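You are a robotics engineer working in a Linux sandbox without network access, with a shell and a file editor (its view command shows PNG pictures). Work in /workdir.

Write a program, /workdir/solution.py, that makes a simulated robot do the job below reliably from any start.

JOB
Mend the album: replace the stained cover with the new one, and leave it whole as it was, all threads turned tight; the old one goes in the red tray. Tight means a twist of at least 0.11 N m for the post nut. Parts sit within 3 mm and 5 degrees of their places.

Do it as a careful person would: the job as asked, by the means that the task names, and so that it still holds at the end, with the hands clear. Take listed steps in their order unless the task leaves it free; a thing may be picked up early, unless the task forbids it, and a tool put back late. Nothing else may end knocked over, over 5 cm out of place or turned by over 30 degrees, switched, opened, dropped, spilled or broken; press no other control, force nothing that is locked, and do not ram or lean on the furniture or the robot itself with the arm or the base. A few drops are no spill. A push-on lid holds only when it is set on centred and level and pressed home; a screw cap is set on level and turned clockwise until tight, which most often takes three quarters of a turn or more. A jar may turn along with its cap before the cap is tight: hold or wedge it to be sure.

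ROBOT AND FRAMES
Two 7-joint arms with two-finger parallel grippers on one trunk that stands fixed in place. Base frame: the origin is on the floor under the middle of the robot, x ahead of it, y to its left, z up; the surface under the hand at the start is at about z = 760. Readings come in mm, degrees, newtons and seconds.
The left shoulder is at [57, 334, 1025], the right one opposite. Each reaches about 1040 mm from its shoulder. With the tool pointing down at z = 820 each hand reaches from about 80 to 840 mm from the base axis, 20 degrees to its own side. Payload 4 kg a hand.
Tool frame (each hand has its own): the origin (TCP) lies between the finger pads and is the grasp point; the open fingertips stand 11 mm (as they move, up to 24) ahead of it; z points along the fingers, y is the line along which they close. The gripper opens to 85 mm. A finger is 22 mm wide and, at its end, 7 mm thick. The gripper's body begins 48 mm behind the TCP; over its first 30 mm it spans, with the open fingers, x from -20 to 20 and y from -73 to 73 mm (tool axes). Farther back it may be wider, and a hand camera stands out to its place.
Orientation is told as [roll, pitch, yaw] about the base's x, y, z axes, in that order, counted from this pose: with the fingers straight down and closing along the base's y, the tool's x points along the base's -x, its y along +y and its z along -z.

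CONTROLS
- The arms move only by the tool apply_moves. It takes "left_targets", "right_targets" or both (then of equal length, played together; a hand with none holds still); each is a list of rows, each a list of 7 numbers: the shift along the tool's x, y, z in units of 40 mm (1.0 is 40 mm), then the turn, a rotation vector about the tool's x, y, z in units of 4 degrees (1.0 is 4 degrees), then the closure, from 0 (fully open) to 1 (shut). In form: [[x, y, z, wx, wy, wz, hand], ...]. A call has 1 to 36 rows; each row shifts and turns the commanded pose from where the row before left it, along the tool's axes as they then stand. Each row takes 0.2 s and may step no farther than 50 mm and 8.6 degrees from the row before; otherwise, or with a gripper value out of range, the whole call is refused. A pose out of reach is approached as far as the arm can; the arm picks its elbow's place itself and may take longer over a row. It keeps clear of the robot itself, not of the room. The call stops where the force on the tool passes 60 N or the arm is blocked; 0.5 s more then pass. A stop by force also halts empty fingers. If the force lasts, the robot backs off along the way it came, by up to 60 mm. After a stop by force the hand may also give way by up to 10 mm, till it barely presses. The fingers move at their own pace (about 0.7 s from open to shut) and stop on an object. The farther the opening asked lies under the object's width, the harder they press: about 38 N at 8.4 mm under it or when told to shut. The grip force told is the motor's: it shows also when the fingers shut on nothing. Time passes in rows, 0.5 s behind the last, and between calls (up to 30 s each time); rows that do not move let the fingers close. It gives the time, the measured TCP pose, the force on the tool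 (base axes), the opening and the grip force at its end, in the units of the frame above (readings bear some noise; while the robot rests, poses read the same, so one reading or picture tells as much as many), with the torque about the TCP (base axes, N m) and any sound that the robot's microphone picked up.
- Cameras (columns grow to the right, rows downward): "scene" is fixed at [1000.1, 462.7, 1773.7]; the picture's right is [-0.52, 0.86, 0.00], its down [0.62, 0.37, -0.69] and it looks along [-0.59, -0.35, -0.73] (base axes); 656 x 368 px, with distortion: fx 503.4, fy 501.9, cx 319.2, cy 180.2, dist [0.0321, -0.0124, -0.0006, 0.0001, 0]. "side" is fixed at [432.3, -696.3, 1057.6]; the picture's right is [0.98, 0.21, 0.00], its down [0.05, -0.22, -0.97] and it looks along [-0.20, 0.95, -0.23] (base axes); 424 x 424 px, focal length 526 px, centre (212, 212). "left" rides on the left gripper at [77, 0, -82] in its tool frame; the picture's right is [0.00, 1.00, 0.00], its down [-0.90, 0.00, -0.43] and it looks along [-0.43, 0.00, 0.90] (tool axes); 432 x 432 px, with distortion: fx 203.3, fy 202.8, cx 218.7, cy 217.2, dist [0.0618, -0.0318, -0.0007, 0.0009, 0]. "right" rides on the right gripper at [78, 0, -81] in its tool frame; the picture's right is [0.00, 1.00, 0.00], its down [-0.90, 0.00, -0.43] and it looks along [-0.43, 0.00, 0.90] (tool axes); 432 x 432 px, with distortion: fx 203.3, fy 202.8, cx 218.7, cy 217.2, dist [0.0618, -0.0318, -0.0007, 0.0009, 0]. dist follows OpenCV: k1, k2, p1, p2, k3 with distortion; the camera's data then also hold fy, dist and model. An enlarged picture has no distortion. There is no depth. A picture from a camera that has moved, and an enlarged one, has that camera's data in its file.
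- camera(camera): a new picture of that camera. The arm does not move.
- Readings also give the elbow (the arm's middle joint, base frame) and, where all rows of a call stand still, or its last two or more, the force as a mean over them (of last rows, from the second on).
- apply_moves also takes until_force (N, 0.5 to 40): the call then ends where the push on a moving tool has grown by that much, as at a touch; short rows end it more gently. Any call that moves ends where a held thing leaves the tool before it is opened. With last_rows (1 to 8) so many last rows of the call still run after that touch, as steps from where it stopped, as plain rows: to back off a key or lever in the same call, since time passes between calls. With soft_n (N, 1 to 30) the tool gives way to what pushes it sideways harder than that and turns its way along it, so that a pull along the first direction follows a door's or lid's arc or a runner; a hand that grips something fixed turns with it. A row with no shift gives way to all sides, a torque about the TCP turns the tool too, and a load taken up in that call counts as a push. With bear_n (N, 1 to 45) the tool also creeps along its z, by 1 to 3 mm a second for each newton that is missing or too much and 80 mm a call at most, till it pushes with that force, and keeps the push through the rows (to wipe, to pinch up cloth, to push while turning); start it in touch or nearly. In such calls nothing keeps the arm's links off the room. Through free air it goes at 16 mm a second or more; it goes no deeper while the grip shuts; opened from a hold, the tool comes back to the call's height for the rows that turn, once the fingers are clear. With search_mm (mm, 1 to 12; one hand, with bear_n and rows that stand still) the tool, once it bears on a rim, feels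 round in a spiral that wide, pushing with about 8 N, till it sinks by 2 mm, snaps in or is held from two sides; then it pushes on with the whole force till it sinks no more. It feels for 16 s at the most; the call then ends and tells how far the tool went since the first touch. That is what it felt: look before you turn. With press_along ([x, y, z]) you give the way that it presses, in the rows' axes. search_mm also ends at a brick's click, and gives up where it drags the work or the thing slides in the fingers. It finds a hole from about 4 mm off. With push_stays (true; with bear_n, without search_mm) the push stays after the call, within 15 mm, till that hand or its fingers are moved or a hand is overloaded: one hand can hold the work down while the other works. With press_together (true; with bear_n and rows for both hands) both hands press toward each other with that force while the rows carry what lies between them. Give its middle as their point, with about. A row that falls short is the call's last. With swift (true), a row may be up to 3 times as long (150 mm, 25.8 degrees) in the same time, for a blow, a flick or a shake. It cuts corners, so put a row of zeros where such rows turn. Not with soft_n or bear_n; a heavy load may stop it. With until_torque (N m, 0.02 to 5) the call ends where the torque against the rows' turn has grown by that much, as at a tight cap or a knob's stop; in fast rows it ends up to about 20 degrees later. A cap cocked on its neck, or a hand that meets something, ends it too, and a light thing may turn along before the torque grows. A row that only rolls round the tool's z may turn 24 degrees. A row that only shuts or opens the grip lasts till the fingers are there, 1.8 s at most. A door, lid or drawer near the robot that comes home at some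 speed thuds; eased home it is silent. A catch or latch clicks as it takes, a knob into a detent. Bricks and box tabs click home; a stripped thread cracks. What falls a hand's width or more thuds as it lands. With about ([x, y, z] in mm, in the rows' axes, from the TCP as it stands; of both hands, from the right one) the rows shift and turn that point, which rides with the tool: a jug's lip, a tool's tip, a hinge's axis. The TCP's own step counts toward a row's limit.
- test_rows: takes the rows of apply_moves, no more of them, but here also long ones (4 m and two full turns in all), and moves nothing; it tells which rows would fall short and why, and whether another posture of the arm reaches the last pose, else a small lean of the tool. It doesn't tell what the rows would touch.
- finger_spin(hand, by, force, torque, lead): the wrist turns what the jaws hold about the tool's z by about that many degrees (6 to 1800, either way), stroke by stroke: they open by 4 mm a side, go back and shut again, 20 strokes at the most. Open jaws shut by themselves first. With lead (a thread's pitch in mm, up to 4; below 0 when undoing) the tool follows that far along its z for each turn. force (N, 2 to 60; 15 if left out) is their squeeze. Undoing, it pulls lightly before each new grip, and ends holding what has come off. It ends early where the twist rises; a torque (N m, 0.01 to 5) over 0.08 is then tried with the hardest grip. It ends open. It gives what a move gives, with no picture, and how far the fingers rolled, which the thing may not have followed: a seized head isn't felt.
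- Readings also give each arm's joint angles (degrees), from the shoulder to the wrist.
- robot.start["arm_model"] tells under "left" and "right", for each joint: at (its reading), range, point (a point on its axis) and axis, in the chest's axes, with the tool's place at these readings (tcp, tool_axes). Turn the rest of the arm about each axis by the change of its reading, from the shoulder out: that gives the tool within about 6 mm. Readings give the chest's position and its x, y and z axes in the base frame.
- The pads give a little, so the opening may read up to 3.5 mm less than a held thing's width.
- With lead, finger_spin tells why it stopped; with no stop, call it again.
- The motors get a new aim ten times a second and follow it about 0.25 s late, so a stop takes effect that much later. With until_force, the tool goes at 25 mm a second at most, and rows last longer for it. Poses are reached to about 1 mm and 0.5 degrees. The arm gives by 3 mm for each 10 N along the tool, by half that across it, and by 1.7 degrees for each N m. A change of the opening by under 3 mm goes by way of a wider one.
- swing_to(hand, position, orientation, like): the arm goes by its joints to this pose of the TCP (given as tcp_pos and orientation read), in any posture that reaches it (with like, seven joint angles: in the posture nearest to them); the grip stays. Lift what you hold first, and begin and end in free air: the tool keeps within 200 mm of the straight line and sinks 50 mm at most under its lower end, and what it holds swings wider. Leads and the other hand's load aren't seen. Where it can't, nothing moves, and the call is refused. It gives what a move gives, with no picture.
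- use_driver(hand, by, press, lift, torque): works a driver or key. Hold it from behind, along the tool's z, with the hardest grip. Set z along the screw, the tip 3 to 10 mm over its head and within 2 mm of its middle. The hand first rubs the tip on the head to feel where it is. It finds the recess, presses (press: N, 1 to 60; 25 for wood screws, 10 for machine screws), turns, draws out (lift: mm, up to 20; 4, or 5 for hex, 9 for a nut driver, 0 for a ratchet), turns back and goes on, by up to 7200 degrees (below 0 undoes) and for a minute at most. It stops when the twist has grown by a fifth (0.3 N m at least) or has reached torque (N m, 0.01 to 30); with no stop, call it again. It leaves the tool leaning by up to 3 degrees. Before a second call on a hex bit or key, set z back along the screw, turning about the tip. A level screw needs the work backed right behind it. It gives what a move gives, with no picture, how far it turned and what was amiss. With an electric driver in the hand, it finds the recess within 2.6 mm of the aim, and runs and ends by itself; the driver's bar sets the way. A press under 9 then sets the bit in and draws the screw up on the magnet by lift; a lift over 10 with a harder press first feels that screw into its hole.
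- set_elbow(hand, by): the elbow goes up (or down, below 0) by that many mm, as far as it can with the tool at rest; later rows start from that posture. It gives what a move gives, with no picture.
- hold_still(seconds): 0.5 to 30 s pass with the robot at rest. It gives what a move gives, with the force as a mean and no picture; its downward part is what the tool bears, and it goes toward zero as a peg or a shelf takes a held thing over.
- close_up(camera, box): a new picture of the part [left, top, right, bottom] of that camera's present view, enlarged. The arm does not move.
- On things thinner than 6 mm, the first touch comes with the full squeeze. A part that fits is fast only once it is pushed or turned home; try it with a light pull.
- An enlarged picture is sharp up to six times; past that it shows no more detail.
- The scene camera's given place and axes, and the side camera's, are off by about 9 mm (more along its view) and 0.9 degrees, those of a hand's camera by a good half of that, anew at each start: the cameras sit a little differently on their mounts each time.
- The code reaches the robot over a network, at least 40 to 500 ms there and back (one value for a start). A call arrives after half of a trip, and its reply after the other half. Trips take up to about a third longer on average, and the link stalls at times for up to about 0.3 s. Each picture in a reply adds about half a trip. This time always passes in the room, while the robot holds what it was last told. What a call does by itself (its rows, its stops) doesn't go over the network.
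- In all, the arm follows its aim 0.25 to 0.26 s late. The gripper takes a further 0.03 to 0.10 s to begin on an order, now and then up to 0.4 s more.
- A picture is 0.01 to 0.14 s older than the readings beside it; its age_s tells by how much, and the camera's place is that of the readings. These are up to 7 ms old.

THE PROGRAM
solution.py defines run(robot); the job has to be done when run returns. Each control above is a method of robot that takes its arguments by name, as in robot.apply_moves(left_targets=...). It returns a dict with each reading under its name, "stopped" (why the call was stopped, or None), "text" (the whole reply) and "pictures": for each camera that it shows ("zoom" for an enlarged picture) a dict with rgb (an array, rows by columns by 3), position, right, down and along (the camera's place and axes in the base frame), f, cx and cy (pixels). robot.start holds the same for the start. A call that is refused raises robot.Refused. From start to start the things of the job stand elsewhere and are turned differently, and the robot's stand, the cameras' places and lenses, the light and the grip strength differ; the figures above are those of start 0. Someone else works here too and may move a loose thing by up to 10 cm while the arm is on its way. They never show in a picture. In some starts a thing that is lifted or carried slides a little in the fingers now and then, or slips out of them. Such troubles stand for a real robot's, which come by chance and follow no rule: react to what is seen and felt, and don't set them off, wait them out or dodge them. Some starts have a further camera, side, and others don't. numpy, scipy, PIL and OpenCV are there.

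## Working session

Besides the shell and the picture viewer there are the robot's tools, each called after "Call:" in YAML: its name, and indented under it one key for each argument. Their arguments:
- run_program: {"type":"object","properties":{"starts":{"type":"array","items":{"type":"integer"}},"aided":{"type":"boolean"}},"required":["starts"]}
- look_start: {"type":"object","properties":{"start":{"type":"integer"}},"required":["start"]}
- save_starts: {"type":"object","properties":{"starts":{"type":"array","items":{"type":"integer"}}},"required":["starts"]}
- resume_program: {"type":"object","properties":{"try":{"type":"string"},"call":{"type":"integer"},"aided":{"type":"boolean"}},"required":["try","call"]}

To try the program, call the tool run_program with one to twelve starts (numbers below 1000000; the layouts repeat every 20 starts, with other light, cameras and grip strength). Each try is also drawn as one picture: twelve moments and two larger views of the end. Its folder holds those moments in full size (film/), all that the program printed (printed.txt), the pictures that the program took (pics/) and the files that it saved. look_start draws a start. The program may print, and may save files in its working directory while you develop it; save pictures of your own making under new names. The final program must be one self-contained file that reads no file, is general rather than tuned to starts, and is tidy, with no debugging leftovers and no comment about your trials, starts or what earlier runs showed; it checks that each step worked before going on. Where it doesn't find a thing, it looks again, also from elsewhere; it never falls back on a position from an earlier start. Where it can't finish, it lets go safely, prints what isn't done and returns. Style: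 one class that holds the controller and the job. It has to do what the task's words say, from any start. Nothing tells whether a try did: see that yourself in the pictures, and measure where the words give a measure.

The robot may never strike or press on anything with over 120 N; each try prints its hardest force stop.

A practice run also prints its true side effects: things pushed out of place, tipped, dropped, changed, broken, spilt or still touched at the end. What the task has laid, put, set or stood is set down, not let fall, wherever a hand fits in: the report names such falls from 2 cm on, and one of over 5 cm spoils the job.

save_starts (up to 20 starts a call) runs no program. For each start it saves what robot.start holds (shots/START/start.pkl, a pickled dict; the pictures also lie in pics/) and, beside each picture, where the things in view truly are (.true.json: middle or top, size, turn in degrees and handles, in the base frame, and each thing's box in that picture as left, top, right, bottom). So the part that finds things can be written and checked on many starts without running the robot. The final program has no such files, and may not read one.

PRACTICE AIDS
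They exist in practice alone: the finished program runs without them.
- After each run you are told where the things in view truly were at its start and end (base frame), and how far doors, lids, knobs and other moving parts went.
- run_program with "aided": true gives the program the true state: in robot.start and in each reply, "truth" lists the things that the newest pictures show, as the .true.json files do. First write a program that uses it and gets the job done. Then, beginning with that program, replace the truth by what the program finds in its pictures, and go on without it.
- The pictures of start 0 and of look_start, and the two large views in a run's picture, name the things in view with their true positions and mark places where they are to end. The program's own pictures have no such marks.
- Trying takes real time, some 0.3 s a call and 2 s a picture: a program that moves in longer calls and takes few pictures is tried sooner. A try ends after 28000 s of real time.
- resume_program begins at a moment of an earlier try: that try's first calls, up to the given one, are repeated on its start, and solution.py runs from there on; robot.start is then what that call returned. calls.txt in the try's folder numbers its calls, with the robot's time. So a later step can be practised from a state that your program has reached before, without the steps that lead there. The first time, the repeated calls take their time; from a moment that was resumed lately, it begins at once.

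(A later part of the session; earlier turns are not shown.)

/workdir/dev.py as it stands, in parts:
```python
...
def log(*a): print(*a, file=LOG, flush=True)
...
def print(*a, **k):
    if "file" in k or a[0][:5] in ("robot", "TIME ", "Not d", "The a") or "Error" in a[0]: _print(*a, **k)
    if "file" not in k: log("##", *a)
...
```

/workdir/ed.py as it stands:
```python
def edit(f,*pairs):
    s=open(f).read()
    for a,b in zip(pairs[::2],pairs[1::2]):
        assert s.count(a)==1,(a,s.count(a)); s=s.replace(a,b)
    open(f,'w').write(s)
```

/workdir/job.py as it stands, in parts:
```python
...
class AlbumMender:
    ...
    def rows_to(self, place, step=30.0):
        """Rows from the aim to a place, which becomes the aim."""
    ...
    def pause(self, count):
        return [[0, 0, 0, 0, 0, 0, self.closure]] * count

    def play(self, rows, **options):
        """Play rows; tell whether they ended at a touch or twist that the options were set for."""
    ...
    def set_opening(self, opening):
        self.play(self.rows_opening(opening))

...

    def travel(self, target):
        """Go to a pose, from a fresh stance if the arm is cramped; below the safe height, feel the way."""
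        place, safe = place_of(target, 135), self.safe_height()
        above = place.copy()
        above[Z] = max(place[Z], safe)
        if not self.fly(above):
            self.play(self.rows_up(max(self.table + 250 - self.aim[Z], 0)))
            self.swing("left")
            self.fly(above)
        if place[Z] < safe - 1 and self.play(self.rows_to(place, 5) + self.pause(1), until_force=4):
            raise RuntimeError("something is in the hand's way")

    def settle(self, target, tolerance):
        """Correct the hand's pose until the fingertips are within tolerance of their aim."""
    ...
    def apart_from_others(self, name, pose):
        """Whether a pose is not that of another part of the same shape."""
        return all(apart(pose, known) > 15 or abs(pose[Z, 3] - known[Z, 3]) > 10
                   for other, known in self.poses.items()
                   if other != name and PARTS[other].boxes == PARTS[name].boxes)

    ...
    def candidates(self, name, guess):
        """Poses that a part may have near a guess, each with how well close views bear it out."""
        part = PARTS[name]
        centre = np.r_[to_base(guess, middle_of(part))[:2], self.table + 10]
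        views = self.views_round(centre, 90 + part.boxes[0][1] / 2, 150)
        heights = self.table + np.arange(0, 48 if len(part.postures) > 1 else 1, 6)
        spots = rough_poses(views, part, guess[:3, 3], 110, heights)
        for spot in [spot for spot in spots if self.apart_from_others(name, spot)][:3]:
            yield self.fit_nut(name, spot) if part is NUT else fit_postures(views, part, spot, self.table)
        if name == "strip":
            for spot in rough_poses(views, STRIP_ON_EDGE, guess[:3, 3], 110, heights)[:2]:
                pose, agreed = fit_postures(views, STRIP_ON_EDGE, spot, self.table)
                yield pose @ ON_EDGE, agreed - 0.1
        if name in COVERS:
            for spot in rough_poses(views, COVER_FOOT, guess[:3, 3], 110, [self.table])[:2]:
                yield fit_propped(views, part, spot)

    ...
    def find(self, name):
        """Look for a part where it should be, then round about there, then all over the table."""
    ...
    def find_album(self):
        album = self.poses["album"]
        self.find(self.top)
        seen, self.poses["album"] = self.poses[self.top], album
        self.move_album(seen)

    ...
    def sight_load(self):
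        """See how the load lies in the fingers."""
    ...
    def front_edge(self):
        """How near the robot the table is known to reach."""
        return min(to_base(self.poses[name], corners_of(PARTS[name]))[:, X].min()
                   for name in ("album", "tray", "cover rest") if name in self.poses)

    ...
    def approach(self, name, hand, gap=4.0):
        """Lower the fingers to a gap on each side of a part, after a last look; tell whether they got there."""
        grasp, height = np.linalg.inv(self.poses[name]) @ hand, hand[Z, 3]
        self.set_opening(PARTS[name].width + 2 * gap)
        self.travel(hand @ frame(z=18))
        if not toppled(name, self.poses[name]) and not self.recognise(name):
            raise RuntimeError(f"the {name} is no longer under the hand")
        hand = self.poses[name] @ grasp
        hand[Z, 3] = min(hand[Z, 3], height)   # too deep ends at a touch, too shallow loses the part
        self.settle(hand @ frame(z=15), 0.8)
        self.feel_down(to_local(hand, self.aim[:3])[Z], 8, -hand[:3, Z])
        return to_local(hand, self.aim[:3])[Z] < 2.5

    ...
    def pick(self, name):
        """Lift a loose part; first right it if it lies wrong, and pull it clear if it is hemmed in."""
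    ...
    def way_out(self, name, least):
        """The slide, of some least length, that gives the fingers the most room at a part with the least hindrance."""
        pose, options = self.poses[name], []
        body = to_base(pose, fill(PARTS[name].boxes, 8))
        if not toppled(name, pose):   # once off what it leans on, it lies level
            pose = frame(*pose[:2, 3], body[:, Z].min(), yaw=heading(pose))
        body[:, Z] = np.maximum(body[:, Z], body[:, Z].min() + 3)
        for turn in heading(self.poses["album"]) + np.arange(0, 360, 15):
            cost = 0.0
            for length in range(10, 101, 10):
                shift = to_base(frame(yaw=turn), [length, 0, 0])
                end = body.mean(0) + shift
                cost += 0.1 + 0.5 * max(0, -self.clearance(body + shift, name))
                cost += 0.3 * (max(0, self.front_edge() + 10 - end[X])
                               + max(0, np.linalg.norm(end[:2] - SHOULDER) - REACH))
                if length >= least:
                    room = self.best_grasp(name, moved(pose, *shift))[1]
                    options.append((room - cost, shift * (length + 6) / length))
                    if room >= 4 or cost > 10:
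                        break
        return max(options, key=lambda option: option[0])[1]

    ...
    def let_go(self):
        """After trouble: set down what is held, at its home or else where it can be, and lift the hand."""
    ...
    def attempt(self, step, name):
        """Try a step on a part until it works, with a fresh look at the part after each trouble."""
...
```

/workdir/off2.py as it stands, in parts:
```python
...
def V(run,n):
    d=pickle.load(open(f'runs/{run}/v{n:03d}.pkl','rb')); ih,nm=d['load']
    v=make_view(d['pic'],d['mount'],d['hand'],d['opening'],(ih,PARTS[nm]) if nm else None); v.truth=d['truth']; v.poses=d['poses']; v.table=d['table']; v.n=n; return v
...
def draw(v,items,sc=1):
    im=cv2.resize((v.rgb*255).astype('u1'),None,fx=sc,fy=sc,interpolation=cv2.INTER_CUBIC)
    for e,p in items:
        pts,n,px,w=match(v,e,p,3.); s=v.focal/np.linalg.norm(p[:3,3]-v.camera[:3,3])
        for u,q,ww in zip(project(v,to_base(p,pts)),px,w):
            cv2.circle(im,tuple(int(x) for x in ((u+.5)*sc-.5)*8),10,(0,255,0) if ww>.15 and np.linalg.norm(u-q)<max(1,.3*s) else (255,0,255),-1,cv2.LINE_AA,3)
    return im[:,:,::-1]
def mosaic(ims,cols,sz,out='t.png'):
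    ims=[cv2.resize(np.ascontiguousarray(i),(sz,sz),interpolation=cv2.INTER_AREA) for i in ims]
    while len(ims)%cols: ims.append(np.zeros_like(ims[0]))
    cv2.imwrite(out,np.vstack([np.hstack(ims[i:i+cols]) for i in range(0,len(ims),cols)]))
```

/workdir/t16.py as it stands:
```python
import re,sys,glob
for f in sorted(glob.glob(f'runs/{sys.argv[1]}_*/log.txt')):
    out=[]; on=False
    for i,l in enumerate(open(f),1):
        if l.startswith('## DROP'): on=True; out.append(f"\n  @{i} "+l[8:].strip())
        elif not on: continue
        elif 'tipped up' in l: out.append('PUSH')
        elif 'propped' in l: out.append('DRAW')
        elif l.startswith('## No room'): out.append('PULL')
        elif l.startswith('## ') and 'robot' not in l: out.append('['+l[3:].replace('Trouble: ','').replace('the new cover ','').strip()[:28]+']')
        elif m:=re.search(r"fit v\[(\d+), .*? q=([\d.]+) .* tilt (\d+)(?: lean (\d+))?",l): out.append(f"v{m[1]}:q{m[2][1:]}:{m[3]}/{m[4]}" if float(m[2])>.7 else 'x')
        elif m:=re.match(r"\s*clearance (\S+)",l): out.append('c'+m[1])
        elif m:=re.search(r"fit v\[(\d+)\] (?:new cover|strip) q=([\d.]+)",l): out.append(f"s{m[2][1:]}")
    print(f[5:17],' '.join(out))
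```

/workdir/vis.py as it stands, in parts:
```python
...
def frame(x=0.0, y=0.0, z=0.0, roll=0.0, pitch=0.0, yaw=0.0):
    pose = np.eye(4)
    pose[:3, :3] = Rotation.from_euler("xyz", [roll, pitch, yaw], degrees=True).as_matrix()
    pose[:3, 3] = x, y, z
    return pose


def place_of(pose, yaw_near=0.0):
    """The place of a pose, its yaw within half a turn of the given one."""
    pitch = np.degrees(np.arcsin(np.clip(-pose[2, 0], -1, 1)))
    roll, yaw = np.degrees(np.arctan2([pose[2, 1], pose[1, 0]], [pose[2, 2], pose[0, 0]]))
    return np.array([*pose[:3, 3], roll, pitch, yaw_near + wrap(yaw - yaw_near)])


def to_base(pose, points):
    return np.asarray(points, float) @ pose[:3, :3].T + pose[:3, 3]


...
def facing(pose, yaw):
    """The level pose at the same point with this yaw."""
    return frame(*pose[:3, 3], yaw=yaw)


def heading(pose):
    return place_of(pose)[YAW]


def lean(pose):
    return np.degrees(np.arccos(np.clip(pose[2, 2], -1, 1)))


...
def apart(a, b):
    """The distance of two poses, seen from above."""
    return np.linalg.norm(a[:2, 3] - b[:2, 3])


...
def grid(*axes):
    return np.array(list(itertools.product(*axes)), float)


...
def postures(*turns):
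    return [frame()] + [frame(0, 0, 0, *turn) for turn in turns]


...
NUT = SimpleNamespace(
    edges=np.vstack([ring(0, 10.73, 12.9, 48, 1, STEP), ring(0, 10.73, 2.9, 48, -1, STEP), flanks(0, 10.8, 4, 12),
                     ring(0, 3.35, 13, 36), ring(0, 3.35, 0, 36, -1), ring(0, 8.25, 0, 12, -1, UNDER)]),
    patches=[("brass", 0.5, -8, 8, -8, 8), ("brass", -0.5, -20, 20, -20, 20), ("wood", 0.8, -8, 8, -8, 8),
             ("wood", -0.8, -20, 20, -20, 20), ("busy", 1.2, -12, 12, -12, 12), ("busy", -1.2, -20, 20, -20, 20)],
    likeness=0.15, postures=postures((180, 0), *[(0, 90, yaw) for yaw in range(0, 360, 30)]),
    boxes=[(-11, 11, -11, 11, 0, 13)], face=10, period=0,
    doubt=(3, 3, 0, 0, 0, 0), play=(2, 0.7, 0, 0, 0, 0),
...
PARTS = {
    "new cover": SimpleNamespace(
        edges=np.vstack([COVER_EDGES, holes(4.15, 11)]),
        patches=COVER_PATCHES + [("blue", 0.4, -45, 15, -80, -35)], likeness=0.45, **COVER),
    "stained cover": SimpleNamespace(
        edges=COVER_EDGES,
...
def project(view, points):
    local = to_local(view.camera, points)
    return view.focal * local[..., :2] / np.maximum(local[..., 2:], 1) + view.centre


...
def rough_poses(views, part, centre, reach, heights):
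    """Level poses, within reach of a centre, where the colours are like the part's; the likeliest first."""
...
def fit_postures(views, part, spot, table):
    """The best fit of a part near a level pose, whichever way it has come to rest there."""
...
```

```bash
cd /workdir && cp final_032.py solution.py; sed -i "s/        elif 'propped' in l: out.append('DRAW')/        elif 'propped' in l: out.append('DRAW')\n        elif 'has toppled' in l: out.append('TURN')/" t16.py && python t16.py 033 | sed -E 's/ c4\.0//g; s/\/None//g; s/:q/:/g'
```

```text
033_start202 
  @73 d=14 v39:.96:0 
  @86 d=16 v50:.89:180/180 c0.0 TURN v59:.86:180/180 TURN v68:.86:90/91 TURN v77:.92:0 
  @146 d=18 v88:.95:0 [the near nut is no longer un] v98:.98:0 
  @174 d=11 v109:.88:180/180 c-1.6 PULL v118:.87:180/180 TURN v127:.87:180/180 TURN v136:.86:90/90 TURN v145:.95:0 
  @250 d=16 v156:.93:0 
  @263 d=15 v167:.94:0 
  @276 d=16 v178:.89:90/90 TURN v187:.96:0 
  @305 d=19 v198:.87:90/90 c-2.0 PULL v207:.90:90/90 TURN v216:.96:0
033_start204 
  @73 d=10 v39:.97:0 
  @86 d=13 v50:.85:180/180 c-1.7 PULL v59:.90:180/180 TURN v68:.87:180/180 TURN v77:.90:90/91 TURN v86:.90:0 
  @162 d=12 v97:.84:90/90 c-5.0 PULL v106:.85:90/90 TURN v115:.97:0 
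  @206 d=14 v126:.90:90/90 TURN v135:.98:0 
  @235 d=17 x v150:.89:0 c-0.8 [something is in the hand's w] x v163:.89:0 c-0.7 [something is in the hand's w] x v176:.88:0 c-0.8 [something is in the hand's w] x x v193:.93:0 c-0.8
033_start206 
  @73 d=18 v39:.87:90/90 c-3.3 PULL v48:.88:90/90 TURN v57:.98:0 
  @117 d=16 v68:.87:180/180 TURN v77:.90:90/90 c3.7 TURN v86:.97:0 
  @162 d=18 v97:.89:172/172 c0.5 TURN v106:.92:180/180 TURN v115:.90:90/90 TURN v124:.97:0 
  @222 d=11 x x x x x x x x x x x x x x x x [TIME LIMIT]
033_start208 
  @73 d=16 v39:.91:90/91 c-12.4 PULL v48:.90:90/91 TURN v57:.91:0 
  @117 d=11 v68:.88:180/179 c-1.0 TURN v77:.90:180/180 TURN v86:.91:90/90 TURN v95:.94:0 
  @178 d=11 v106:.83:180/180 c3.1 TURN v115:.88:180/180 TURN v124:.85:90/91 TURN v133:.93:0 
  @239 d=14 v144:.89:180/180 c2.3 TURN v153:.88:180/179 TURN v162:.85:90/90 TURN v171:.95:0
033_start210 
  @73 d=16 v39:.86:180/180 c1.9 TURN v48:.90:180/180 TURN v57:.90:90/90 TURN v66:.99:0 
  @133 d=16 v77:.83:90/90 c-12.5 PULL v86:.84:90/90 TURN v95:.98:0 
  @177 d=17 v106:.97:0 
  @190 d=19 v117:.88:180/180 c-1.0 [something is in the hand's w] v127:.90:180/180 c-1.0 [something is in the hand's w] v137:.90:180/180 c-0.9 [something is in the hand's w] v147:.88:180/179 c-1.1 PULL v156:.87:180/180 c3.8 TURN v165:.89:180/180 TURN v174:.86:90/90 TURN v183:.97:0
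033_start219 
  @73 d=19 x x v47:.94:0 c1.5 
  @88 d=18 v58:.94:0 c0.0 
  @101 d=14 v69:.85:90/91 c-19.1 PULL v78:.92:90/90 c0.6 TURN v87:.98:0 
  @145 d=14 x x x x x x x x x x x x x x x x x x x x x x x x x x x x x x [TIME LIMIT]
033_start224 
  @87 d=13 v49:.99:0 c0.1 [something is in the hand's w] v58:.99:0 c-0.2 [something is in the hand's w] v67:.99:0 c0.1 
  @120 d=18 v78:.85:90/90 c-9.9 PULL v87:.90:180/180 c-1.7 PULL v96:.90:180/180 TURN v105:.82:90/90 TURN v114:.98:0 
  @195 d=11 v125:.88:180/180 c0.1 [something is in the hand's w] v135:.89:180/180 c0.3 PULL v144:.90:180/179 c3.7 TURN v153:.89:180/180 TURN v162:.79:90/91 x x TURN [the near nut slipped out of ] v180:.84:180/180 TURN [the near nut slipped out of ] v190:.87:180/180 TURN v199:.86:90/90 TURN v208:.97:0
033_start226 
  @87 d=19 v49:.99:0 c-5.9 PULL v57:.98:0 
  @113 d=10 v68:.88:180/180 c2.8 TURN v77:.88:180/180 TURN v86:.92:90/90 TURN v95:.93:0 
  @174 d=12 v106:.88:90/90 c-1.3 PULL v115:.90:90/90 TURN v124:.97:0 
  @218 d=14 v135:.88:180/180 TURN v144:.90:180/180 TURN [the near nut slipped out of ] v154:.73:90/90 x v162:.79:90/89 TURN [the near nut slipped out of ] v172:.81:90/90 TURN v181:.91:0
033_start304 
  @73 d=10 v39:.84:90/90 c-3.1 PULL v48:.89:90/90 TURN v57:.99:0 
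  @117 d=16 v68:.88:90/90 c-0.9 TURN v77:.93:0 
  @146 d=14 v88:.85:90/90 c-10.6 PULL v97:.83:90/90 c-4.9 PULL v106:.82:90/90 c-3.1 PULL v115:.81:90/90 c-4.1 PULL v124:.83:90/90 c0.1 TURN v133:.96:0 
  @235 d=11 v144:.92:90/90 TURN v153:.98:0 
  @264 d=11 v164:.87:180/179 TURN v173:.89:180/180 TURN v182:.91:90/90 TURN v191:.96:0
033_start306 
  @73 d=15 v39:.97:0 
  @86 d=11 v50:.81:90/90 c-13.3 PULL v59:.90:90/91 TURN v68:.99:0 
  @130 d=19 v79:.93:0 c-1.6 PULL v87:.96:0 
  @156 d=19 v98:.88:90/90 c-6.2 PULL v107:.83:90/91 TURN v116:.99:0 
  @200 d=11 v127:.95:0 c-1.4 PULL v135:.97:0 
  @226 d=12 v146:.85:180/179 c-0.6 [something is in the hand's w] v156:.86:180/179 c-0.6 TURN [the near nut slipped out of ] v166:.84:180/180 c-0.4 [something is in the hand's w] v176:.85:180/179 c-0.7 [something is in the hand's w] x v190:.83:180/180 c-0.4 TURN v199:.83:180/180 TURN v208:.89:90/90 TURN [TIME LIMIT]
```

```bash
cd /workdir && ./lg 033_start206 222 236; ./lg 033_start219 145 156; ./lg 033_start204 235 250;  ./lg 033_start210 190 202; ./lg 033_start304 146 185 | grep -E "fit|play"
```

```text
## DROP d=11
 fit v[130] stained cover q=0.84 [382.2 118.4 782. 6.2] err [0.8 -0.3 0.5] yaw 0.2
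examine [near nut] t=1025.6
 fit v[135, 136, 137, 138] near nut q=0.45 [410. 68.6 781.5 8. 79. 7.4] err [-6.6 -54.5 -22.3] yaw 1.4 lean 79
 fit v[139, 140, 141, 142] near nut q=0.52 [333.1 102. 796.8 -0. 78.9 96.2] err [-66.6 -31.7 27.1] yaw -173.8 tilt 57 lean 79
 fit v[143, 144, 145, 146] near nut q=0.42 [342.7 113.2 794.7 175.1 81.4 66.8] err [-58.3 -32.9 22.7] yaw 156.8 tilt 57 lean 99
 examine -> False
examine [near nut] t=1115.6
 fit v[152, 153, 154, 155] near nut q=0.45 [413.9 66.8 785.8 0.4 84.1 36.3] err [-3.8 -52.4 -18.5] yaw 30.3 lean 84
 fit v[156, 157, 158, 159] near nut q=0.52 [318.3 112.2 789.9 0.1 82.3 6.2] err [-74.3 -27.1 19.8] yaw 96.2 tilt 57 lean 82
 fit v[160, 161, 162, 163] near nut q=0.60 [398.7 133.5 772.4 -13.6 88.5 69.3] err [0.5 -0.1 1.6] yaw 159.3 tilt 57 lean 89
 examine -> False
examine [near nut] t=1192.8
 fit v[168, 169, 170, 171] near nut q=0.53 [318.1 112.4 791.4 -0. 82.9 6.2] err [-74.5 -26.9 21.2] yaw 96.2 tilt 57 lean 83
 fit v[172, 173, 174, 175] near nut q=0.45 [414.2 66.9 785.5 0.4 84.2 36.2] err [-3.6 -52.3 -18.8] yaw 30.2 lean 84
## DROP d=14
 fit v[93] stained cover q=0.94 [470.3 81.9 781.7 6.6] err [0.2 0.2 0.2] yaw -0.4
examine [near nut] t=640.1
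 fit v[98, 99, 100, 101] near nut q=0.51 [532.8 121.7 763.2 -5.4 -1.8 6.7] err [0.5 1.3 -2.3] yaw 56.7 tilt 130 lean 6
 fit v[102, 103, 104, 105] near nut q=0.55 [420.6 65.5 791.1 -0.1 78.8 96.6] err [-92.1 -15.2 -12.6] yaw 89.6 lean 79
 fit v[106, 107, 108, 109] near nut q=0.51 [419.6 80.3 798.1 180. 80. 96.6] err [-91.6 -13.1 -8. ] yaw 89.6 lean 100
 examine -> False
examine [near nut] t=724.3
 fit v[115, 116, 117, 118] near nut q=0.51 [534. 130.1 769.2 -9.3 69.5 -113.2] err [0.6 3.1 -0.5] yaw -63.2 tilt 130 lean 70
 fit v[119, 120, 121, 122] near nut q=0.42 [431.7 76.5 785.6 -2. -9.7 6.5] err [-81.5 -10.4 -13. ] yaw -0.5 lean 10
 fit v[123, 124, 125, 126] near nut q=0.46 [502.7 30.5 785.3 0.3 87.1 36.5] err [-4. -52.7 -19.3] yaw 29.5 lean 87
 examine -> False
## DROP d=17
 fit v[141] stained cover q=0.87 [366.5 150.6 781.4 11.2] err [-0.1 -0.6 -0.1] yaw 0.2
examine [near nut] t=934.9
 fit v[146, 147, 148, 149] near nut q=0.53 [318.2 129.5 792.9 -0.2 78.4 101.1] err [-70.1 -41.2 28.2] yaw 74.1 lean 78
 fit v[150, 151, 152, 153] near nut q=0.89 [387.1 176.7 760.1 11.2] err [0.1 -0.3 0.6] yaw -15.8
 examine -> True
pick [near nut] t=980.6
 best_grasp [near nut] t=980.6
 clearance -0.8 [386.5 179.6 787.9 -78.8]
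 play t=992.2 12 {uforce: 4} [388. 177.4 833.6 -0.2 -0.1 281. ] F[0.1, -0.3, -0.2] T0.01 op 25.0 
## Trouble: something is in the hands way.
let_go [] t=992.2
 fit v[154] stained cover q=0.95 [366.6 150. 781.5 11.1] err [-0.1 -0.2 -0. ] yaw 0.1
examine [near nut] t=1001.4
 fit v[159, 160, 161, 162] near nut q=0.54 [304.3 139.3 790.4 3.7 79.9 11.3] err [-76.3 -36.8 25.6] yaw -15.7 lean 80
 fit v[163, 164, 165, 166] near nut q=0.89 [387.1 176.7 759.7 11.1] err [0.1 -0.3 0.2] yaw -15.9
## DROP d=19
 fit v[112] stained cover q=0.93 [446. 27.5 781.7 20.3] err [-0.1 -0.8 0.2] yaw 0.3
examine [near nut] t=695.1
 fit v[117, 118, 119, 120] near nut q=0.88 [493.4 71.4 773.2 179.9 0.1 20.3] err [0.4 -0.6 0.7] yaw 125.3 tilt 180 lean 180
 examine -> True
pick [near nut] t=718.5
 best_grasp [near nut] t=718.5
 clearance -1.0 [494.4 77.3 785.4 -99.7]
 free_spots [near nut] t=718.5
 spot [406.6 76. 759.8 105. ]
 play t=735.9 13 {uforce: 4} [495.4 76.9 816.8 0. 0.1 260.2] F[-0.1, 0.3, 0.8] T-0.04 op 25.4 
## Trouble: something is in the hands way.
let_go [] t=735.9
 fit v[83] stained cover q=0.85 [368.8 155.4 781.9 10.3] err [0.5 0.1 0.4] yaw 0.3
 fit v[88, 89, 90, 91] near nut q=0.85 [348.6 177.8 770.8 -1.5 90. 63.9] err [0.3 -0.3 0.8] yaw 178.9 tilt 90 lean 90
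 play t=628.6 7 {uforce: 4} [353.2 187.1 834.6 -0.1 0.3 10.2] F[0.0, -0.1, -0.1] T0.02 op 0.0 
 play t=633.0 16 {uforce: 2.5} [352.5 184.8 804.6 0.1 -0.2 10.2] F[0.6, 0.7, -0.6] T-0.01 op 0.0 
 play t=637.6 20 {bear_n: 5} [287.5 172.9 805.8 0.1 -0.4 10.2] F[0.1, 1.5, 4.7] T0.01 op 0.0 
 fit v[97, 98, 99, 100] near nut q=0.83 [297.3 168.7 770.5 20.2 89.9 86.2] err [-0.1 -0.3 0.6] yaw -159.8 tilt 90 lean 90
 play t=685.1 7 {uforce: 4} [299.2 176.8 834.9 -0.3 0. 10.7] F[-0.9, -0.6, 0.8] T-0.03 op 0.0 
 play t=689.6 16 {uforce: 2.5} [301.1 176.1 804.8 0.3 -0.2 10.2] F[-0.2, 0.4, 0.8] T-0.03 op 0.0 
 play t=692.2 10 {bear_n: 5} [276.2 184.9 805.3 0.4 -0.4 10.2] F[-1.0, 1.0, 6.6] T0.02 op 0.0 
 fit v[106, 107, 108, 109] near nut q=0.82 [283.1 173.4 770.4 -86.2 89.5 -20.2] err [0.7 0.4 0.4] yaw 93.8 tilt 90 lean 90
```

```bash
cd /workdir && python - <<'E'
from off2 import *
ims=[]
for run,ns in (('033_start206',(131,132,160,161,162,163)),('033_start219',(94,95,98,99,100,101))):
    for n in ns: ims.append((V(run,n).rgb*255).astype('u1')[:,:,::-1])
mosaic(ims,6,250)
E
./lg 033_start304 176 212 | grep -E "fit|bear"
```

```text
 play t=692.2 10 {bear_n: 5} [276.2 184.9 805.3 0.4 -0.4 10.2] F[-1.0, 1.0, 6.6] T0.02 op 0.0 
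 fit v[106, 107, 108, 109] near nut q=0.82 [283.1 173.4 770.4 -86.2 89.5 -20.2] err [0.7 0.4 0.4] yaw 93.8 tilt 90 lean 90
 play t=748.2 10 {bear_n: 5} [311.7 186.2 804.7 -0.1 -0.1 10.5] F[-0.8, 0.0, 4.8] T-0.02 op 0.1 
 fit v[115, 116, 117, 118] near nut q=0.81 [302.6 176.3 770.7 -39.3 89.9 27.2] err [0.2 0.3 0.7] yaw 140.2 tilt 90 lean 90
 play t=800.6 12 {bear_n: 5} [269.8 185.4 805. 0. -0.1 10.2] F[1.3, 0.0, 4.0] T0.02 op 0.0 
 fit v[124, 125, 126, 127] near nut q=0.83 [274.9 177.3 770.6 -82.3 89.7 -15.4] err [0.4 0.3 0.6] yaw 97.6 tilt 90 lean 90
```

View /workdir/t.png

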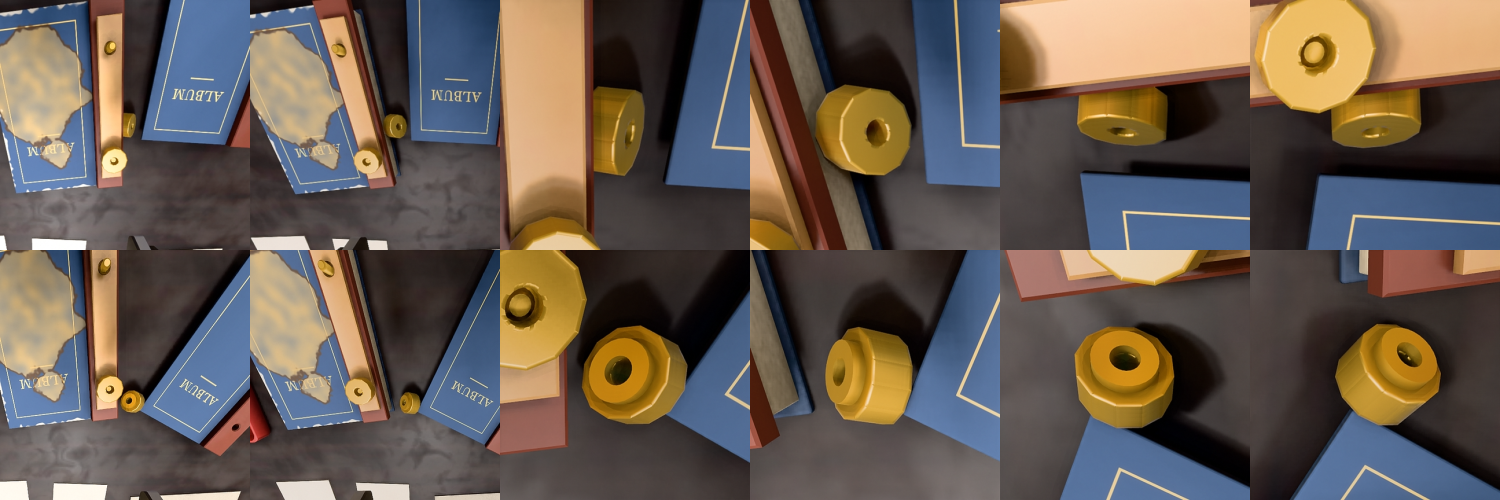

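```bash
cd /workdir && python - <<'E'
from ed import edit
edit('vis.py',
'''    likeness=0.15, postures=postures((180, 0), *[(0, 90, yaw) for yaw in range(0, 360, 30)]),
''','''    likeness=0.15, postures=postures((180, 0), *grid((0,), (90, 50, 130), range(0, 360, 30))),
''')
edit('job.py',
'''    def travel(self, target):
        """Go to a pose, from a fresh stance if the arm is cramped; below the safe height, feel the way."""
''','''    def feel_way(self, target):
        """Go to a pose, from a fresh stance if the arm is cramped; tell whether nothing was in the way."""
''',
'''        if place[Z] < safe - 1 and self.play(self.rows_to(place, 5) + self.pause(1), until_force=4):
            raise RuntimeError("something is in the hand's way")
''','''        if place[Z] > safe - 1:
            return True
        self.settle(frame(*above), 1.2)
        return not self.play(self.rows_to(place, 5) + self.pause(1), until_force=4)

    def travel(self, target):
        if not self.feel_way(target):
            raise RuntimeError("something is in the hand's way")
''',
'''        self.travel(hand @ frame(z=18))
''','''        if not self.feel_way(hand @ frame(z=18)):
            return False
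''',
'if self.apart_from_others(name, spot)][:3]:','if self.apart_from_others(name, spot)][:5 if part is NUT else 3]:',
'for length in range(10, 101, 10):','for length in range(10, 141, 10):',
'self.front_edge() + 10 - end[X]','self.front_edge() + 25 - end[X]')
E
cat > t20.py <<'E'
from off2 import *
import sys
def go(run,n,wide):
    W=[V(run,k) for k in range(wide,wide+4)]; C=[V(run,k) for k in range(n,n+4)]; P=C[0].poses
    spots=rough_poses(W,NUT,P['near nut'][:3,3],110,W[0].table+np.arange(0,48,6))
    spots=[s for s in spots if apart(s,P['far nut'])>15 or abs(s[2,3]-P['far nut'][2,3])>10]
    if n==wide+4 or wide==131: print([place_of(s)[:3].round().tolist() for s in spots])
    cen=lambda s:sum(np.linalg.norm(project(v,to_base(s,[0,0,8]))-len(v.rgb)/2) for v in C)
    s=min(spots,key=cen)
    for v in C: v.screens=[(p,b) for k,p in P.items() if k!='near nut' for b in PARTS[k].boxes]
    t=time.time(); p,q=fit_postures(C,NUT,facing(s,heading(P['album'])),W[0].table)
    print(run,n,to_base(p,[0,0,6.5]),round(q,2),round(lean(p)),round(time.time()-t))
    return [draw(v,[(NUT.edges,p)]) for v in C]
ims=go('033_start206',160,148)+go('033_start219',98,94)
go('033_start206',135,131); go('033_start206',139,131); go('033_start206',143,131); go('033_start219',102,94); go('033_start219',106,94)
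mosaic(ims,4,300)
E
python t20.py
```

```text
033_start206 160 [399.77 140.5  771.07] 0.86 57 8
[[533.0, 123.0, 760.0], [418.0, 78.0, 778.0], [433.0, 77.0, 796.0], [512.0, 39.0, 778.0], [485.0, 84.0, 790.0]]
033_start219 98 [532.16 121.43 772.21] 0.89 130 16
[[425.0, 76.0, 778.0], [330.0, 112.0, 790.0], [345.0, 114.0, 790.0], [399.0, 145.0, 766.0], [440.0, 126.0, 784.0]]
033_start206 135 [416.41  68.54 782.71] 0.45 79 22
[[425.0, 76.0, 778.0], [330.0, 112.0, 790.0], [345.0, 114.0, 790.0], [399.0, 145.0, 766.0], [440.0, 126.0, 784.0]]
033_start206 139 [332.45 108.35 798.1 ] 0.52 79 23
[[425.0, 76.0, 778.0], [330.0, 112.0, 790.0], [345.0, 114.0, 790.0], [399.0, 145.0, 766.0], [440.0, 126.0, 784.0]]
033_start206 143 [331.64 109.48 794.87] 0.47 65 23
033_start219 102 [419.88  71.79 792.41] 0.55 79 21
033_start219 106 [420.37  73.94 797.01] 0.51 100 23
```

```bash
cd /workdir && cat > x11.py <<'E'
def experiment(m, k):
    m.limit = 1600; name = "strip"
    for s in [(m.get_ready, "stained cover"), (m.find, "tray"), (m.find_supply, "new cover"), (m.take_off, "near nut"), (m.take_off, "far nut")]: m.attempt(*s)
    def fetch(n): m.find_album(); m.find(n); m.pick(n); m.sight_load()
    for i in range(12):
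        if not m.attempt(fetch, name) or m.reply["t"] > 1250: break
        d, dx, dyaw = m.rng.uniform(14, 26), m.rng.uniform(-25, 25), m.rng.normal(0, 4)
        try:
            m.travel(m.poses["album"] @ frame(dx, d, 58, yaw=dyaw) @ np.linalg.inv(m.in_hand))
            m.load = None; m.set_opening(34); m.play(m.pause(3)); log(f"## DROP d={d:.0f}")
        except RuntimeError as e: log("## natural", e); m.let_go()
        m.unsure.add(name)
    print("robot ok", i, m.load)
E
cat vis.py job.py dev.py x11.py > solution.py
```

```text
(no output)
```

Call:
run_program:
  starts: [202,204,206,208,219,224,226,214]
  aided: true

```text
start 202: the program ran to its end; ended at 1601 s after 860 calls; force stops 0; side effects: none; picture: runs/034_start202/film.png
truly, at the start (base frame, mm): album middle [388.0, 83.0, 784.0], turned -55.0 degrees; new cover middle [431.0, 265.0, 777.0], turned -68.0 degrees; spine strip middle [363.0, 118.0, 796.0], turned -55.0 degrees; post nut middle [329.0, 94.0, 805.0], turned -55.0 degrees; post nut middle [398.0, 142.0, 805.0], turned -55.0 degrees; stained cover middle [388.0, 83.0, 787.0], turned -55.0 degrees; red tray top [377.0, -120.0, 764.0], turned -90.0 degrees; red tray middle [377.0, -120.0, 771.0], turned -90.0 degrees; cover board middle [615.0, 220.0, 761.0], turned -87.0 degrees; blank board middle [615.0, -30.0, 761.0], turned 2.0 degrees; bone folder middle [725.0, 288.0, 763.0], turned -82.0 degrees; blank board middle [620.0, 70.0, 761.0], turned -3.0 degrees
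truly, at the end (base frame, mm): album middle [378.0, 69.0, 784.0], turned -42.0 degrees; new cover middle [431.0, 265.0, 777.0], turned -68.0 degrees; spine strip middle [304.0, 94.0, 763.0], turned 136.0 degrees; post nut middle [341.0, 186.0, 766.0], turned -79.0 degrees; post nut middle [477.0, 168.0, 766.0], turned -150.0 degrees; stained cover middle [378.0, 69.0, 787.0], turned -42.0 degrees; red tray top [377.0, -120.0, 764.0], turned -90.0 degrees; red tray middle [377.0, -120.0, 771.0], turned -90.0 degrees; blank board middle [620.0, 70.0, 761.0], turned -3.0 degrees; cover board middle [615.0, 220.0, 761.0], turned -87.0 degrees; blank board middle [615.0, -30.0, 761.0], turned 2.0 degrees; red thread tail middle [608.0, -571.0, 763.0]; red thread middle [618.0, -551.0, 763.0]
TIME LIMIT
robot time 1601.0 real 1939 views 214 calls 644

start 204: the program ran to its end; ended at 1601 s after 836 calls; force stops 0; side effects: none; picture: runs/034_start204/film.png
truly, at the start (base frame, mm): album middle [374.0, 111.0, 784.0], turned -84.0 degrees; new cover middle [333.0, 252.0, 777.0], turned -92.0 degrees; spine strip middle [370.0, 154.0, 796.0], turned -84.0 degrees; post nut middle [328.0, 150.0, 805.0], turned -84.0 degrees; post nut middle [411.0, 158.0, 805.0], turned -84.0 degrees; stained cover middle [374.0, 111.0, 787.0], turned -84.0 degrees; red tray top [377.0, -120.0, 764.0], turned -90.0 degrees; red tray middle [377.0, -120.0, 771.0], turned -90.0 degrees; blank board middle [615.0, -30.0, 761.0], turned 2.0 degrees; cover board middle [615.0, 220.0, 761.0], turned -87.0 degrees; blank board middle [620.0, 70.0, 761.0], turned -3.0 degrees; bone folder middle [725.0, 288.0, 763.0], turned -82.0 degrees
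truly, at the end (base frame, mm): album middle [375.0, 104.0, 784.0], turned -78.0 degrees; new cover middle [335.0, 258.0, 777.0], turned -86.0 degrees; spine strip middle [335.0, 161.0, 764.0], turned 102.0 degrees; post nut middle [469.0, 227.0, 766.0], turned -110.0 degrees; post nut middle [494.0, 151.0, 766.0], turned 144.0 degrees; stained cover middle [375.0, 104.0, 787.0], turned -78.0 degrees; red tray top [377.0, -120.0, 764.0], turned -90.0 degrees; cover board middle [615.0, 220.0, 761.0], turned -87.0 degrees; red tray middle [377.0, -120.0, 771.0], turned -90.0 degrees; blank board middle [620.0, 70.0, 761.0], turned -3.0 degrees; blank board middle [615.0, -30.0, 761.0], turned 2.0 degrees; curved needle middle [548.0, -549.0, 763.0], turned 84.0 degrees; eraser middle [730.0, 160.0, 766.0], turned -70.0 degrees; bone folder middle [725.0, 288.0, 763.0], turned -82.0 degrees; red thread tail middle [608.0, -571.0, 763.0]; red thread middle [618.0, -551.0, 763.0]
TIME LIMIT
robot time 1601.2 real 1952 views 191 calls 643

start 206: the program ran to its end; ended at 1605 s after 673 calls; force stops 0; side effects: none; picture: runs/034_start206/film.png
truly, at the start (base frame, mm): album middle [385.0, 77.0, 784.0], turned -87.0 degrees; new cover middle [341.0, 215.0, 777.0], turned -94.0 degrees; spine strip middle [383.0, 120.0, 796.0], turned -87.0 degrees; post nut middle [341.0, 118.0, 805.0], turned -87.0 degrees; post nut middle [425.0, 122.0, 805.0], turned -87.0 degrees; stained cover middle [385.0, 77.0, 787.0], turned -87.0 degrees; red tray top [377.0, -120.0, 764.0], turned -90.0 degrees; red tray middle [377.0, -120.0, 771.0], turned -90.0 degrees; blank board middle [615.0, -30.0, 761.0], turned 2.0 degrees; blank board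 middle [620.0, 70.0, 761.0], turned -3.0 degrees; cover board middle [615.0, 220.0, 761.0], turned -87.0 degrees; pencil middle [745.0, 0.0, 764.0], turned 82.0 degrees; red thread end middle [754.0, -212.0, 763.0]; bone folder middle [725.0, 288.0, 763.0], turned -82.0 degrees
truly, at the end (base frame, mm): album middle [386.0, 78.0, 784.0], turned -81.0 degrees; new cover middle [341.0, 215.0, 777.0], turned -94.0 degrees; spine strip middle [391.0, 140.0, 769.0], turned 99.0 degrees; post nut middle [452.0, 196.0, 766.0], turned 143.0 degrees; post nut middle [500.0, 144.0, 766.0], turned 159.0 degrees; stained cover middle [387.0, 79.0, 787.0], turned -81.0 degrees; red tray top [377.0, -120.0, 764.0], turned -90.0 degrees; cover rest middle [341.0, 215.0, 766.0], turned -4.0 degrees; curved needle middle [548.0, -549.0, 763.0], turned 84.0 degrees; red thread tail middle [608.0, -571.0, 763.0]; red thread middle [618.0, -551.0, 763.0]; cover board middle [615.0, 220.0, 761.0], turned -87.0 degrees
truly, parts that move: lamp switch turns from -12 (shut) to 12 (open) degrees: 12 at the start, 12 to 12 on the way, 12 at the end; lamp post turns from 0 (shut) to 60 (open) degrees: 0 at the start, 0 to 0 on the way, 0 at the end
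TIME LIMIT
robot time 1604.9 real 1943 views 202 calls 455

start 208: the program ran to its end; ended at 1343 s after 648 calls; force stops 0; side effects: album strip is still touched; picture: runs/034_start208/film.png
truly, at the start (base frame, mm): album middle [419.0, 64.0, 784.0], turned -92.0 degrees; new cover middle [375.0, 227.0, 777.0], turned -118.0 degrees; spine strip middle [420.0, 107.0, 796.0], turned -92.0 degrees; post nut middle [378.0, 109.0, 805.0], turned -92.0 degrees; post nut middle [462.0, 105.0, 805.0], turned -92.0 degrees; stained cover middle [419.0, 64.0, 787.0], turned -92.0 degrees; red tray top [377.0, -170.0, 764.0], turned -90.0 degrees; cover rest middle [375.0, 227.0, 766.0], turned -28.0 degrees; cover board middle [615.0, 170.0, 761.0], turned -87.0 degrees; red tray middle [377.0, -170.0, 771.0], turned -90.0 degrees; bone folder middle [725.0, 238.0, 763.0], turned -82.0 degrees; blank board middle [615.0, -80.0, 761.0], turned 2.0 degrees; blank board middle [620.0, 20.0, 761.0], turned -3.0 degrees; eraser middle [730.0, 110.0, 766.0], turned -70.0 degrees; pencil middle [745.0, -50.0, 764.0], turned 82.0 degrees; lamp post middle [944.0, 342.0, 1115.0], turned to 0.0 degrees (shut 0.0, open 60.0)
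truly, at the end (base frame, mm): album middle [417.0, 58.0, 784.0], turned -89.0 degrees; new cover middle [375.0, 227.0, 777.0], turned -117.0 degrees; spine strip middle [367.0, 139.0, 821.0], turned 75.0 degrees; post nut middle [488.0, 161.0, 766.0], turned -126.0 degrees; post nut middle [507.0, 204.0, 766.0], turned -156.0 degrees; stained cover middle [417.0, 58.0, 787.0], turned -88.0 degrees; red tray top [377.0, -170.0, 764.0], turned -90.0 degrees; cover rest middle [375.0, 227.0, 766.0], turned -28.0 degrees; cover board middle [615.0, 170.0, 761.0], turned -87.0 degrees; red tray middle [377.0, -170.0, 771.0], turned -90.0 degrees; blank board middle [620.0, 20.0, 761.0], turned -3.0 degrees; blank board middle [615.0, -80.0, 761.0], turned 2.0 degrees; eraser middle [730.0, 110.0, 766.0], turned -70.0 degrees; bone folder middle [725.0, 238.0, 763.0], turned -82.0 degrees; red thread tail middle [608.0, -621.0, 763.0]; red thread middle [618.0, -601.0, 763.0]
truly, parts that move: lamp post turns from 0 (shut) to 60 (open) degrees: 0 at the start, 0 to 0 on the way, 0 at the end; lamp switch turns from -12 (shut) to 12 (open) degrees: 12 at the start, 12 to 12 on the way, 12 at the end
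robot ok 8 strip
robot time 1342.4 real 1699 views 158 calls 485

start 219: the program ran to its end; ended at 1258 s after 617 calls; force stops 0; side effects: album strip is still touched; picture: runs/034_start219/film.png
truly, at the start (base frame, mm): album middle [477.0, 44.0, 784.0], turned -86.0 degrees; new cover middle [500.0, 211.0, 777.0], turned -118.0 degrees; spine strip middle [475.0, 87.0, 796.0], turned -86.0 degrees; post nut middle [433.0, 85.0, 805.0], turned -86.0 degrees; post nut middle [517.0, 90.0, 805.0], turned -86.0 degrees; stained cover middle [477.0, 44.0, 787.0], turned -86.0 degrees; red tray top [477.0, -120.0, 764.0], turned -90.0 degrees; red tray middle [477.0, -120.0, 771.0], turned -90.0 degrees; cover board middle [715.0, 220.0, 761.0], turned -87.0 degrees; blank board middle [715.0, -30.0, 761.0], turned 2.0 degrees; bone folder middle [825.0, 288.0, 763.0], turned -82.0 degrees; blank board middle [720.0, 70.0, 761.0], turned -3.0 degrees
truly, at the end (base frame, mm): album middle [480.0, 42.0, 784.0], turned -81.0 degrees; new cover middle [500.0, 211.0, 777.0], turned -118.0 degrees; spine strip middle [419.0, 118.0, 822.0], turned 99.0 degrees; post nut middle [427.0, 146.0, 766.0], turned -130.0 degrees; post nut middle [597.0, 120.0, 766.0], turned 144.0 degrees; stained cover middle [480.0, 41.0, 787.0], turned -81.0 degrees; red tray top [477.0, -120.0, 764.0], turned -90.0 degrees; cover rest middle [500.0, 211.0, 766.0], turned -28.0 degrees; red tray middle [477.0, -120.0, 771.0], turned -90.0 degrees; blank board middle [720.0, 70.0, 761.0], turned -3.0 degrees; cover board middle [715.0, 220.0, 761.0], turned -87.0 degrees; blank board middle [715.0, -30.0, 761.0], turned 2.0 degrees; curved needle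 middle [648.0, -549.0, 763.0], turned 84.0 degrees
robot ok 5 strip
robot time 1257.1 real 1557 views 138 calls 476

start 224: the program ran to its end; ended at 1338 s after 646 calls; force stops 0; side effects: album cover on the floor; album strip is still touched; picture: runs/034_start224/film.png
truly, at the start (base frame, mm): album middle [374.0, 111.0, 784.0], turned -84.0 degrees; new cover middle [333.0, 252.0, 777.0], turned -92.0 degrees; spine strip middle [370.0, 154.0, 796.0], turned -84.0 degrees; post nut middle [328.0, 150.0, 805.0], turned -84.0 degrees; post nut middle [411.0, 158.0, 805.0], turned -84.0 degrees; stained cover middle [374.0, 111.0, 787.0], turned -84.0 degrees; red tray top [377.0, -120.0, 764.0], turned -90.0 degrees; red tray middle [377.0, -120.0, 771.0], turned -90.0 degrees; cover rest middle [333.0, 252.0, 766.0], turned -2.0 degrees; blank board middle [615.0, -30.0, 761.0], turned 2.0 degrees; blank board middle [620.0, 70.0, 761.0], turned -3.0 degrees; cover board middle [615.0, 220.0, 761.0], turned -87.0 degrees; bone folder middle [725.0, 288.0, 763.0], turned -82.0 degrees
truly, at the end (base frame, mm): album middle [383.0, 112.0, 784.0], turned -78.0 degrees; new cover middle [87.0, 345.0, 5.0], turned 75.0 degrees; spine strip middle [312.0, 172.0, 820.0], turned -80.0 degrees; post nut middle [440.0, 236.0, 766.0], turned 144.0 degrees; post nut middle [488.0, 179.0, 766.0], turned 159.0 degrees; stained cover middle [383.0, 112.0, 787.0], turned -78.0 degrees; red tray top [377.0, -120.0, 764.0], turned -90.0 degrees; cover rest middle [332.0, 251.0, 766.0], turned -3.0 degrees; red tray middle [377.0, -120.0, 771.0], turned -90.0 degrees; cover board middle [615.0, 220.0, 761.0], turned -87.0 degrees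; blank board middle [620.0, 70.0, 761.0], turned -3.0 degrees; curved needle middle [548.0, -549.0, 763.0], turned 84.0 degrees; blank board middle [615.0, -30.0, 761.0], turned 2.0 degrees; red thread tail middle [608.0, -571.0, 763.0]; red thread middle [618.0, -551.0, 763.0]
robot ok 2 strip
robot time 1337.3 real 1682 views 141 calls 503

start 226: the program ran to its end; ended at 1365 s after 614 calls; force stops 0; side effects: album strip is still touched; picture: runs/034_start226/film.png
truly, at the start (base frame, mm): album middle [385.0, 77.0, 784.0], turned -87.0 degrees; new cover middle [341.0, 215.0, 777.0], turned -94.0 degrees; spine strip middle [383.0, 120.0, 796.0], turned -87.0 degrees; post nut middle [341.0, 118.0, 805.0], turned -87.0 degrees; post nut middle [425.0, 122.0, 805.0], turned -87.0 degrees; stained cover middle [385.0, 77.0, 787.0], turned -87.0 degrees; red tray top [377.0, -120.0, 764.0], turned -90.0 degrees; red tray middle [377.0, -120.0, 771.0], turned -90.0 degrees; cover board middle [615.0, 220.0, 761.0], turned -87.0 degrees; blank board middle [615.0, -30.0, 761.0], turned 2.0 degrees; blank board middle [620.0, 70.0, 761.0], turned -3.0 degrees; bone folder middle [725.0, 288.0, 763.0], turned -82.0 degrees; eraser middle [730.0, 160.0, 766.0], turned -70.0 degrees
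truly, at the end (base frame, mm): album middle [386.0, 67.0, 784.0], turned -80.0 degrees; new cover middle [342.0, 217.0, 777.0], turned -92.0 degrees; spine strip middle [324.0, 134.0, 820.0], turned 95.0 degrees; post nut middle [454.0, 197.0, 766.0], turned 144.0 degrees; post nut middle [499.0, 144.0, 766.0], turned 159.0 degrees; stained cover middle [387.0, 67.0, 787.0], turned -80.0 degrees; red tray top [377.0, -120.0, 764.0], turned -90.0 degrees; red tray middle [377.0, -120.0, 771.0], turned -90.0 degrees; blank board middle [620.0, 70.0, 761.0], turned -3.0 degrees; cover board middle [615.0, 220.0, 761.0], turned -87.0 degrees; blank board middle [615.0, -30.0, 761.0], turned 2.0 degrees; red thread tail middle [608.0, -571.0, 763.0]; red thread middle [618.0, -551.0, 763.0]
robot ok 3 strip
robot time 1364.2 real 1611 views 136 calls 476

start 214: the program ran to its end; ended at 1320 s after 686 calls; force stops 0; side effects: album strip is still touched; picture: runs/034_start214/film.png
truly, at the start (base frame, mm): album middle [487.0, 55.0, 784.0], turned -89.0 degrees; new cover middle [537.0, 232.0, 777.0], turned -55.0 degrees; spine strip middle [487.0, 98.0, 796.0], turned -89.0 degrees; post nut middle [445.0, 97.0, 805.0], turned -89.0 degrees; post nut middle [529.0, 98.0, 805.0], turned -89.0 degrees; stained cover middle [487.0, 55.0, 787.0], turned -89.0 degrees; red tray top [477.0, -170.0, 764.0], turned -90.0 degrees; red tray middle [477.0, -170.0, 771.0], turned -90.0 degrees; cover board middle [715.0, 170.0, 761.0], turned -87.0 degrees; bone folder middle [825.0, 238.0, 763.0], turned -82.0 degrees; blank board middle [715.0, -80.0, 761.0], turned 2.0 degrees; blank board middle [720.0, 20.0, 761.0], turned -3.0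 degrees; eraser middle [830.0, 110.0, 766.0], turned -70.0 degrees
truly, at the end (base frame, mm): album middle [483.0, 52.0, 784.0], turned -80.0 degrees; new cover middle [537.0, 232.0, 777.0], turned -55.0 degrees; spine strip middle [511.0, 134.0, 822.0], turned -79.0 degrees; post nut middle [443.0, 157.0, 766.0], turned -126.0 degrees; post nut middle [608.0, 111.0, 766.0], turned 144.0 degrees; stained cover middle [483.0, 52.0, 787.0], turned -80.0 degrees; red tray top [477.0, -170.0, 764.0], turned -90.0 degrees; cover board middle [715.0, 170.0, 761.0], turned -87.0 degrees; blank board middle [720.0, 20.0, 761.0], turned -3.0 degrees; blank board middle [715.0, -80.0, 761.0], turned 2.0 degrees; bone folder middle [825.0, 238.0, 763.0], turned -82.0 degrees; red tray middle [477.0, -170.0, 771.0], turned -90.0 degrees; pencil middle [845.0, -50.0, 764.0], turned 82.0 degrees; ruler middle [895.0, 50.0, 761.0], turned -88.0 degrees
robot ok 8 strip
robot time 1320.2 real 1603 views 166 calls 517
```

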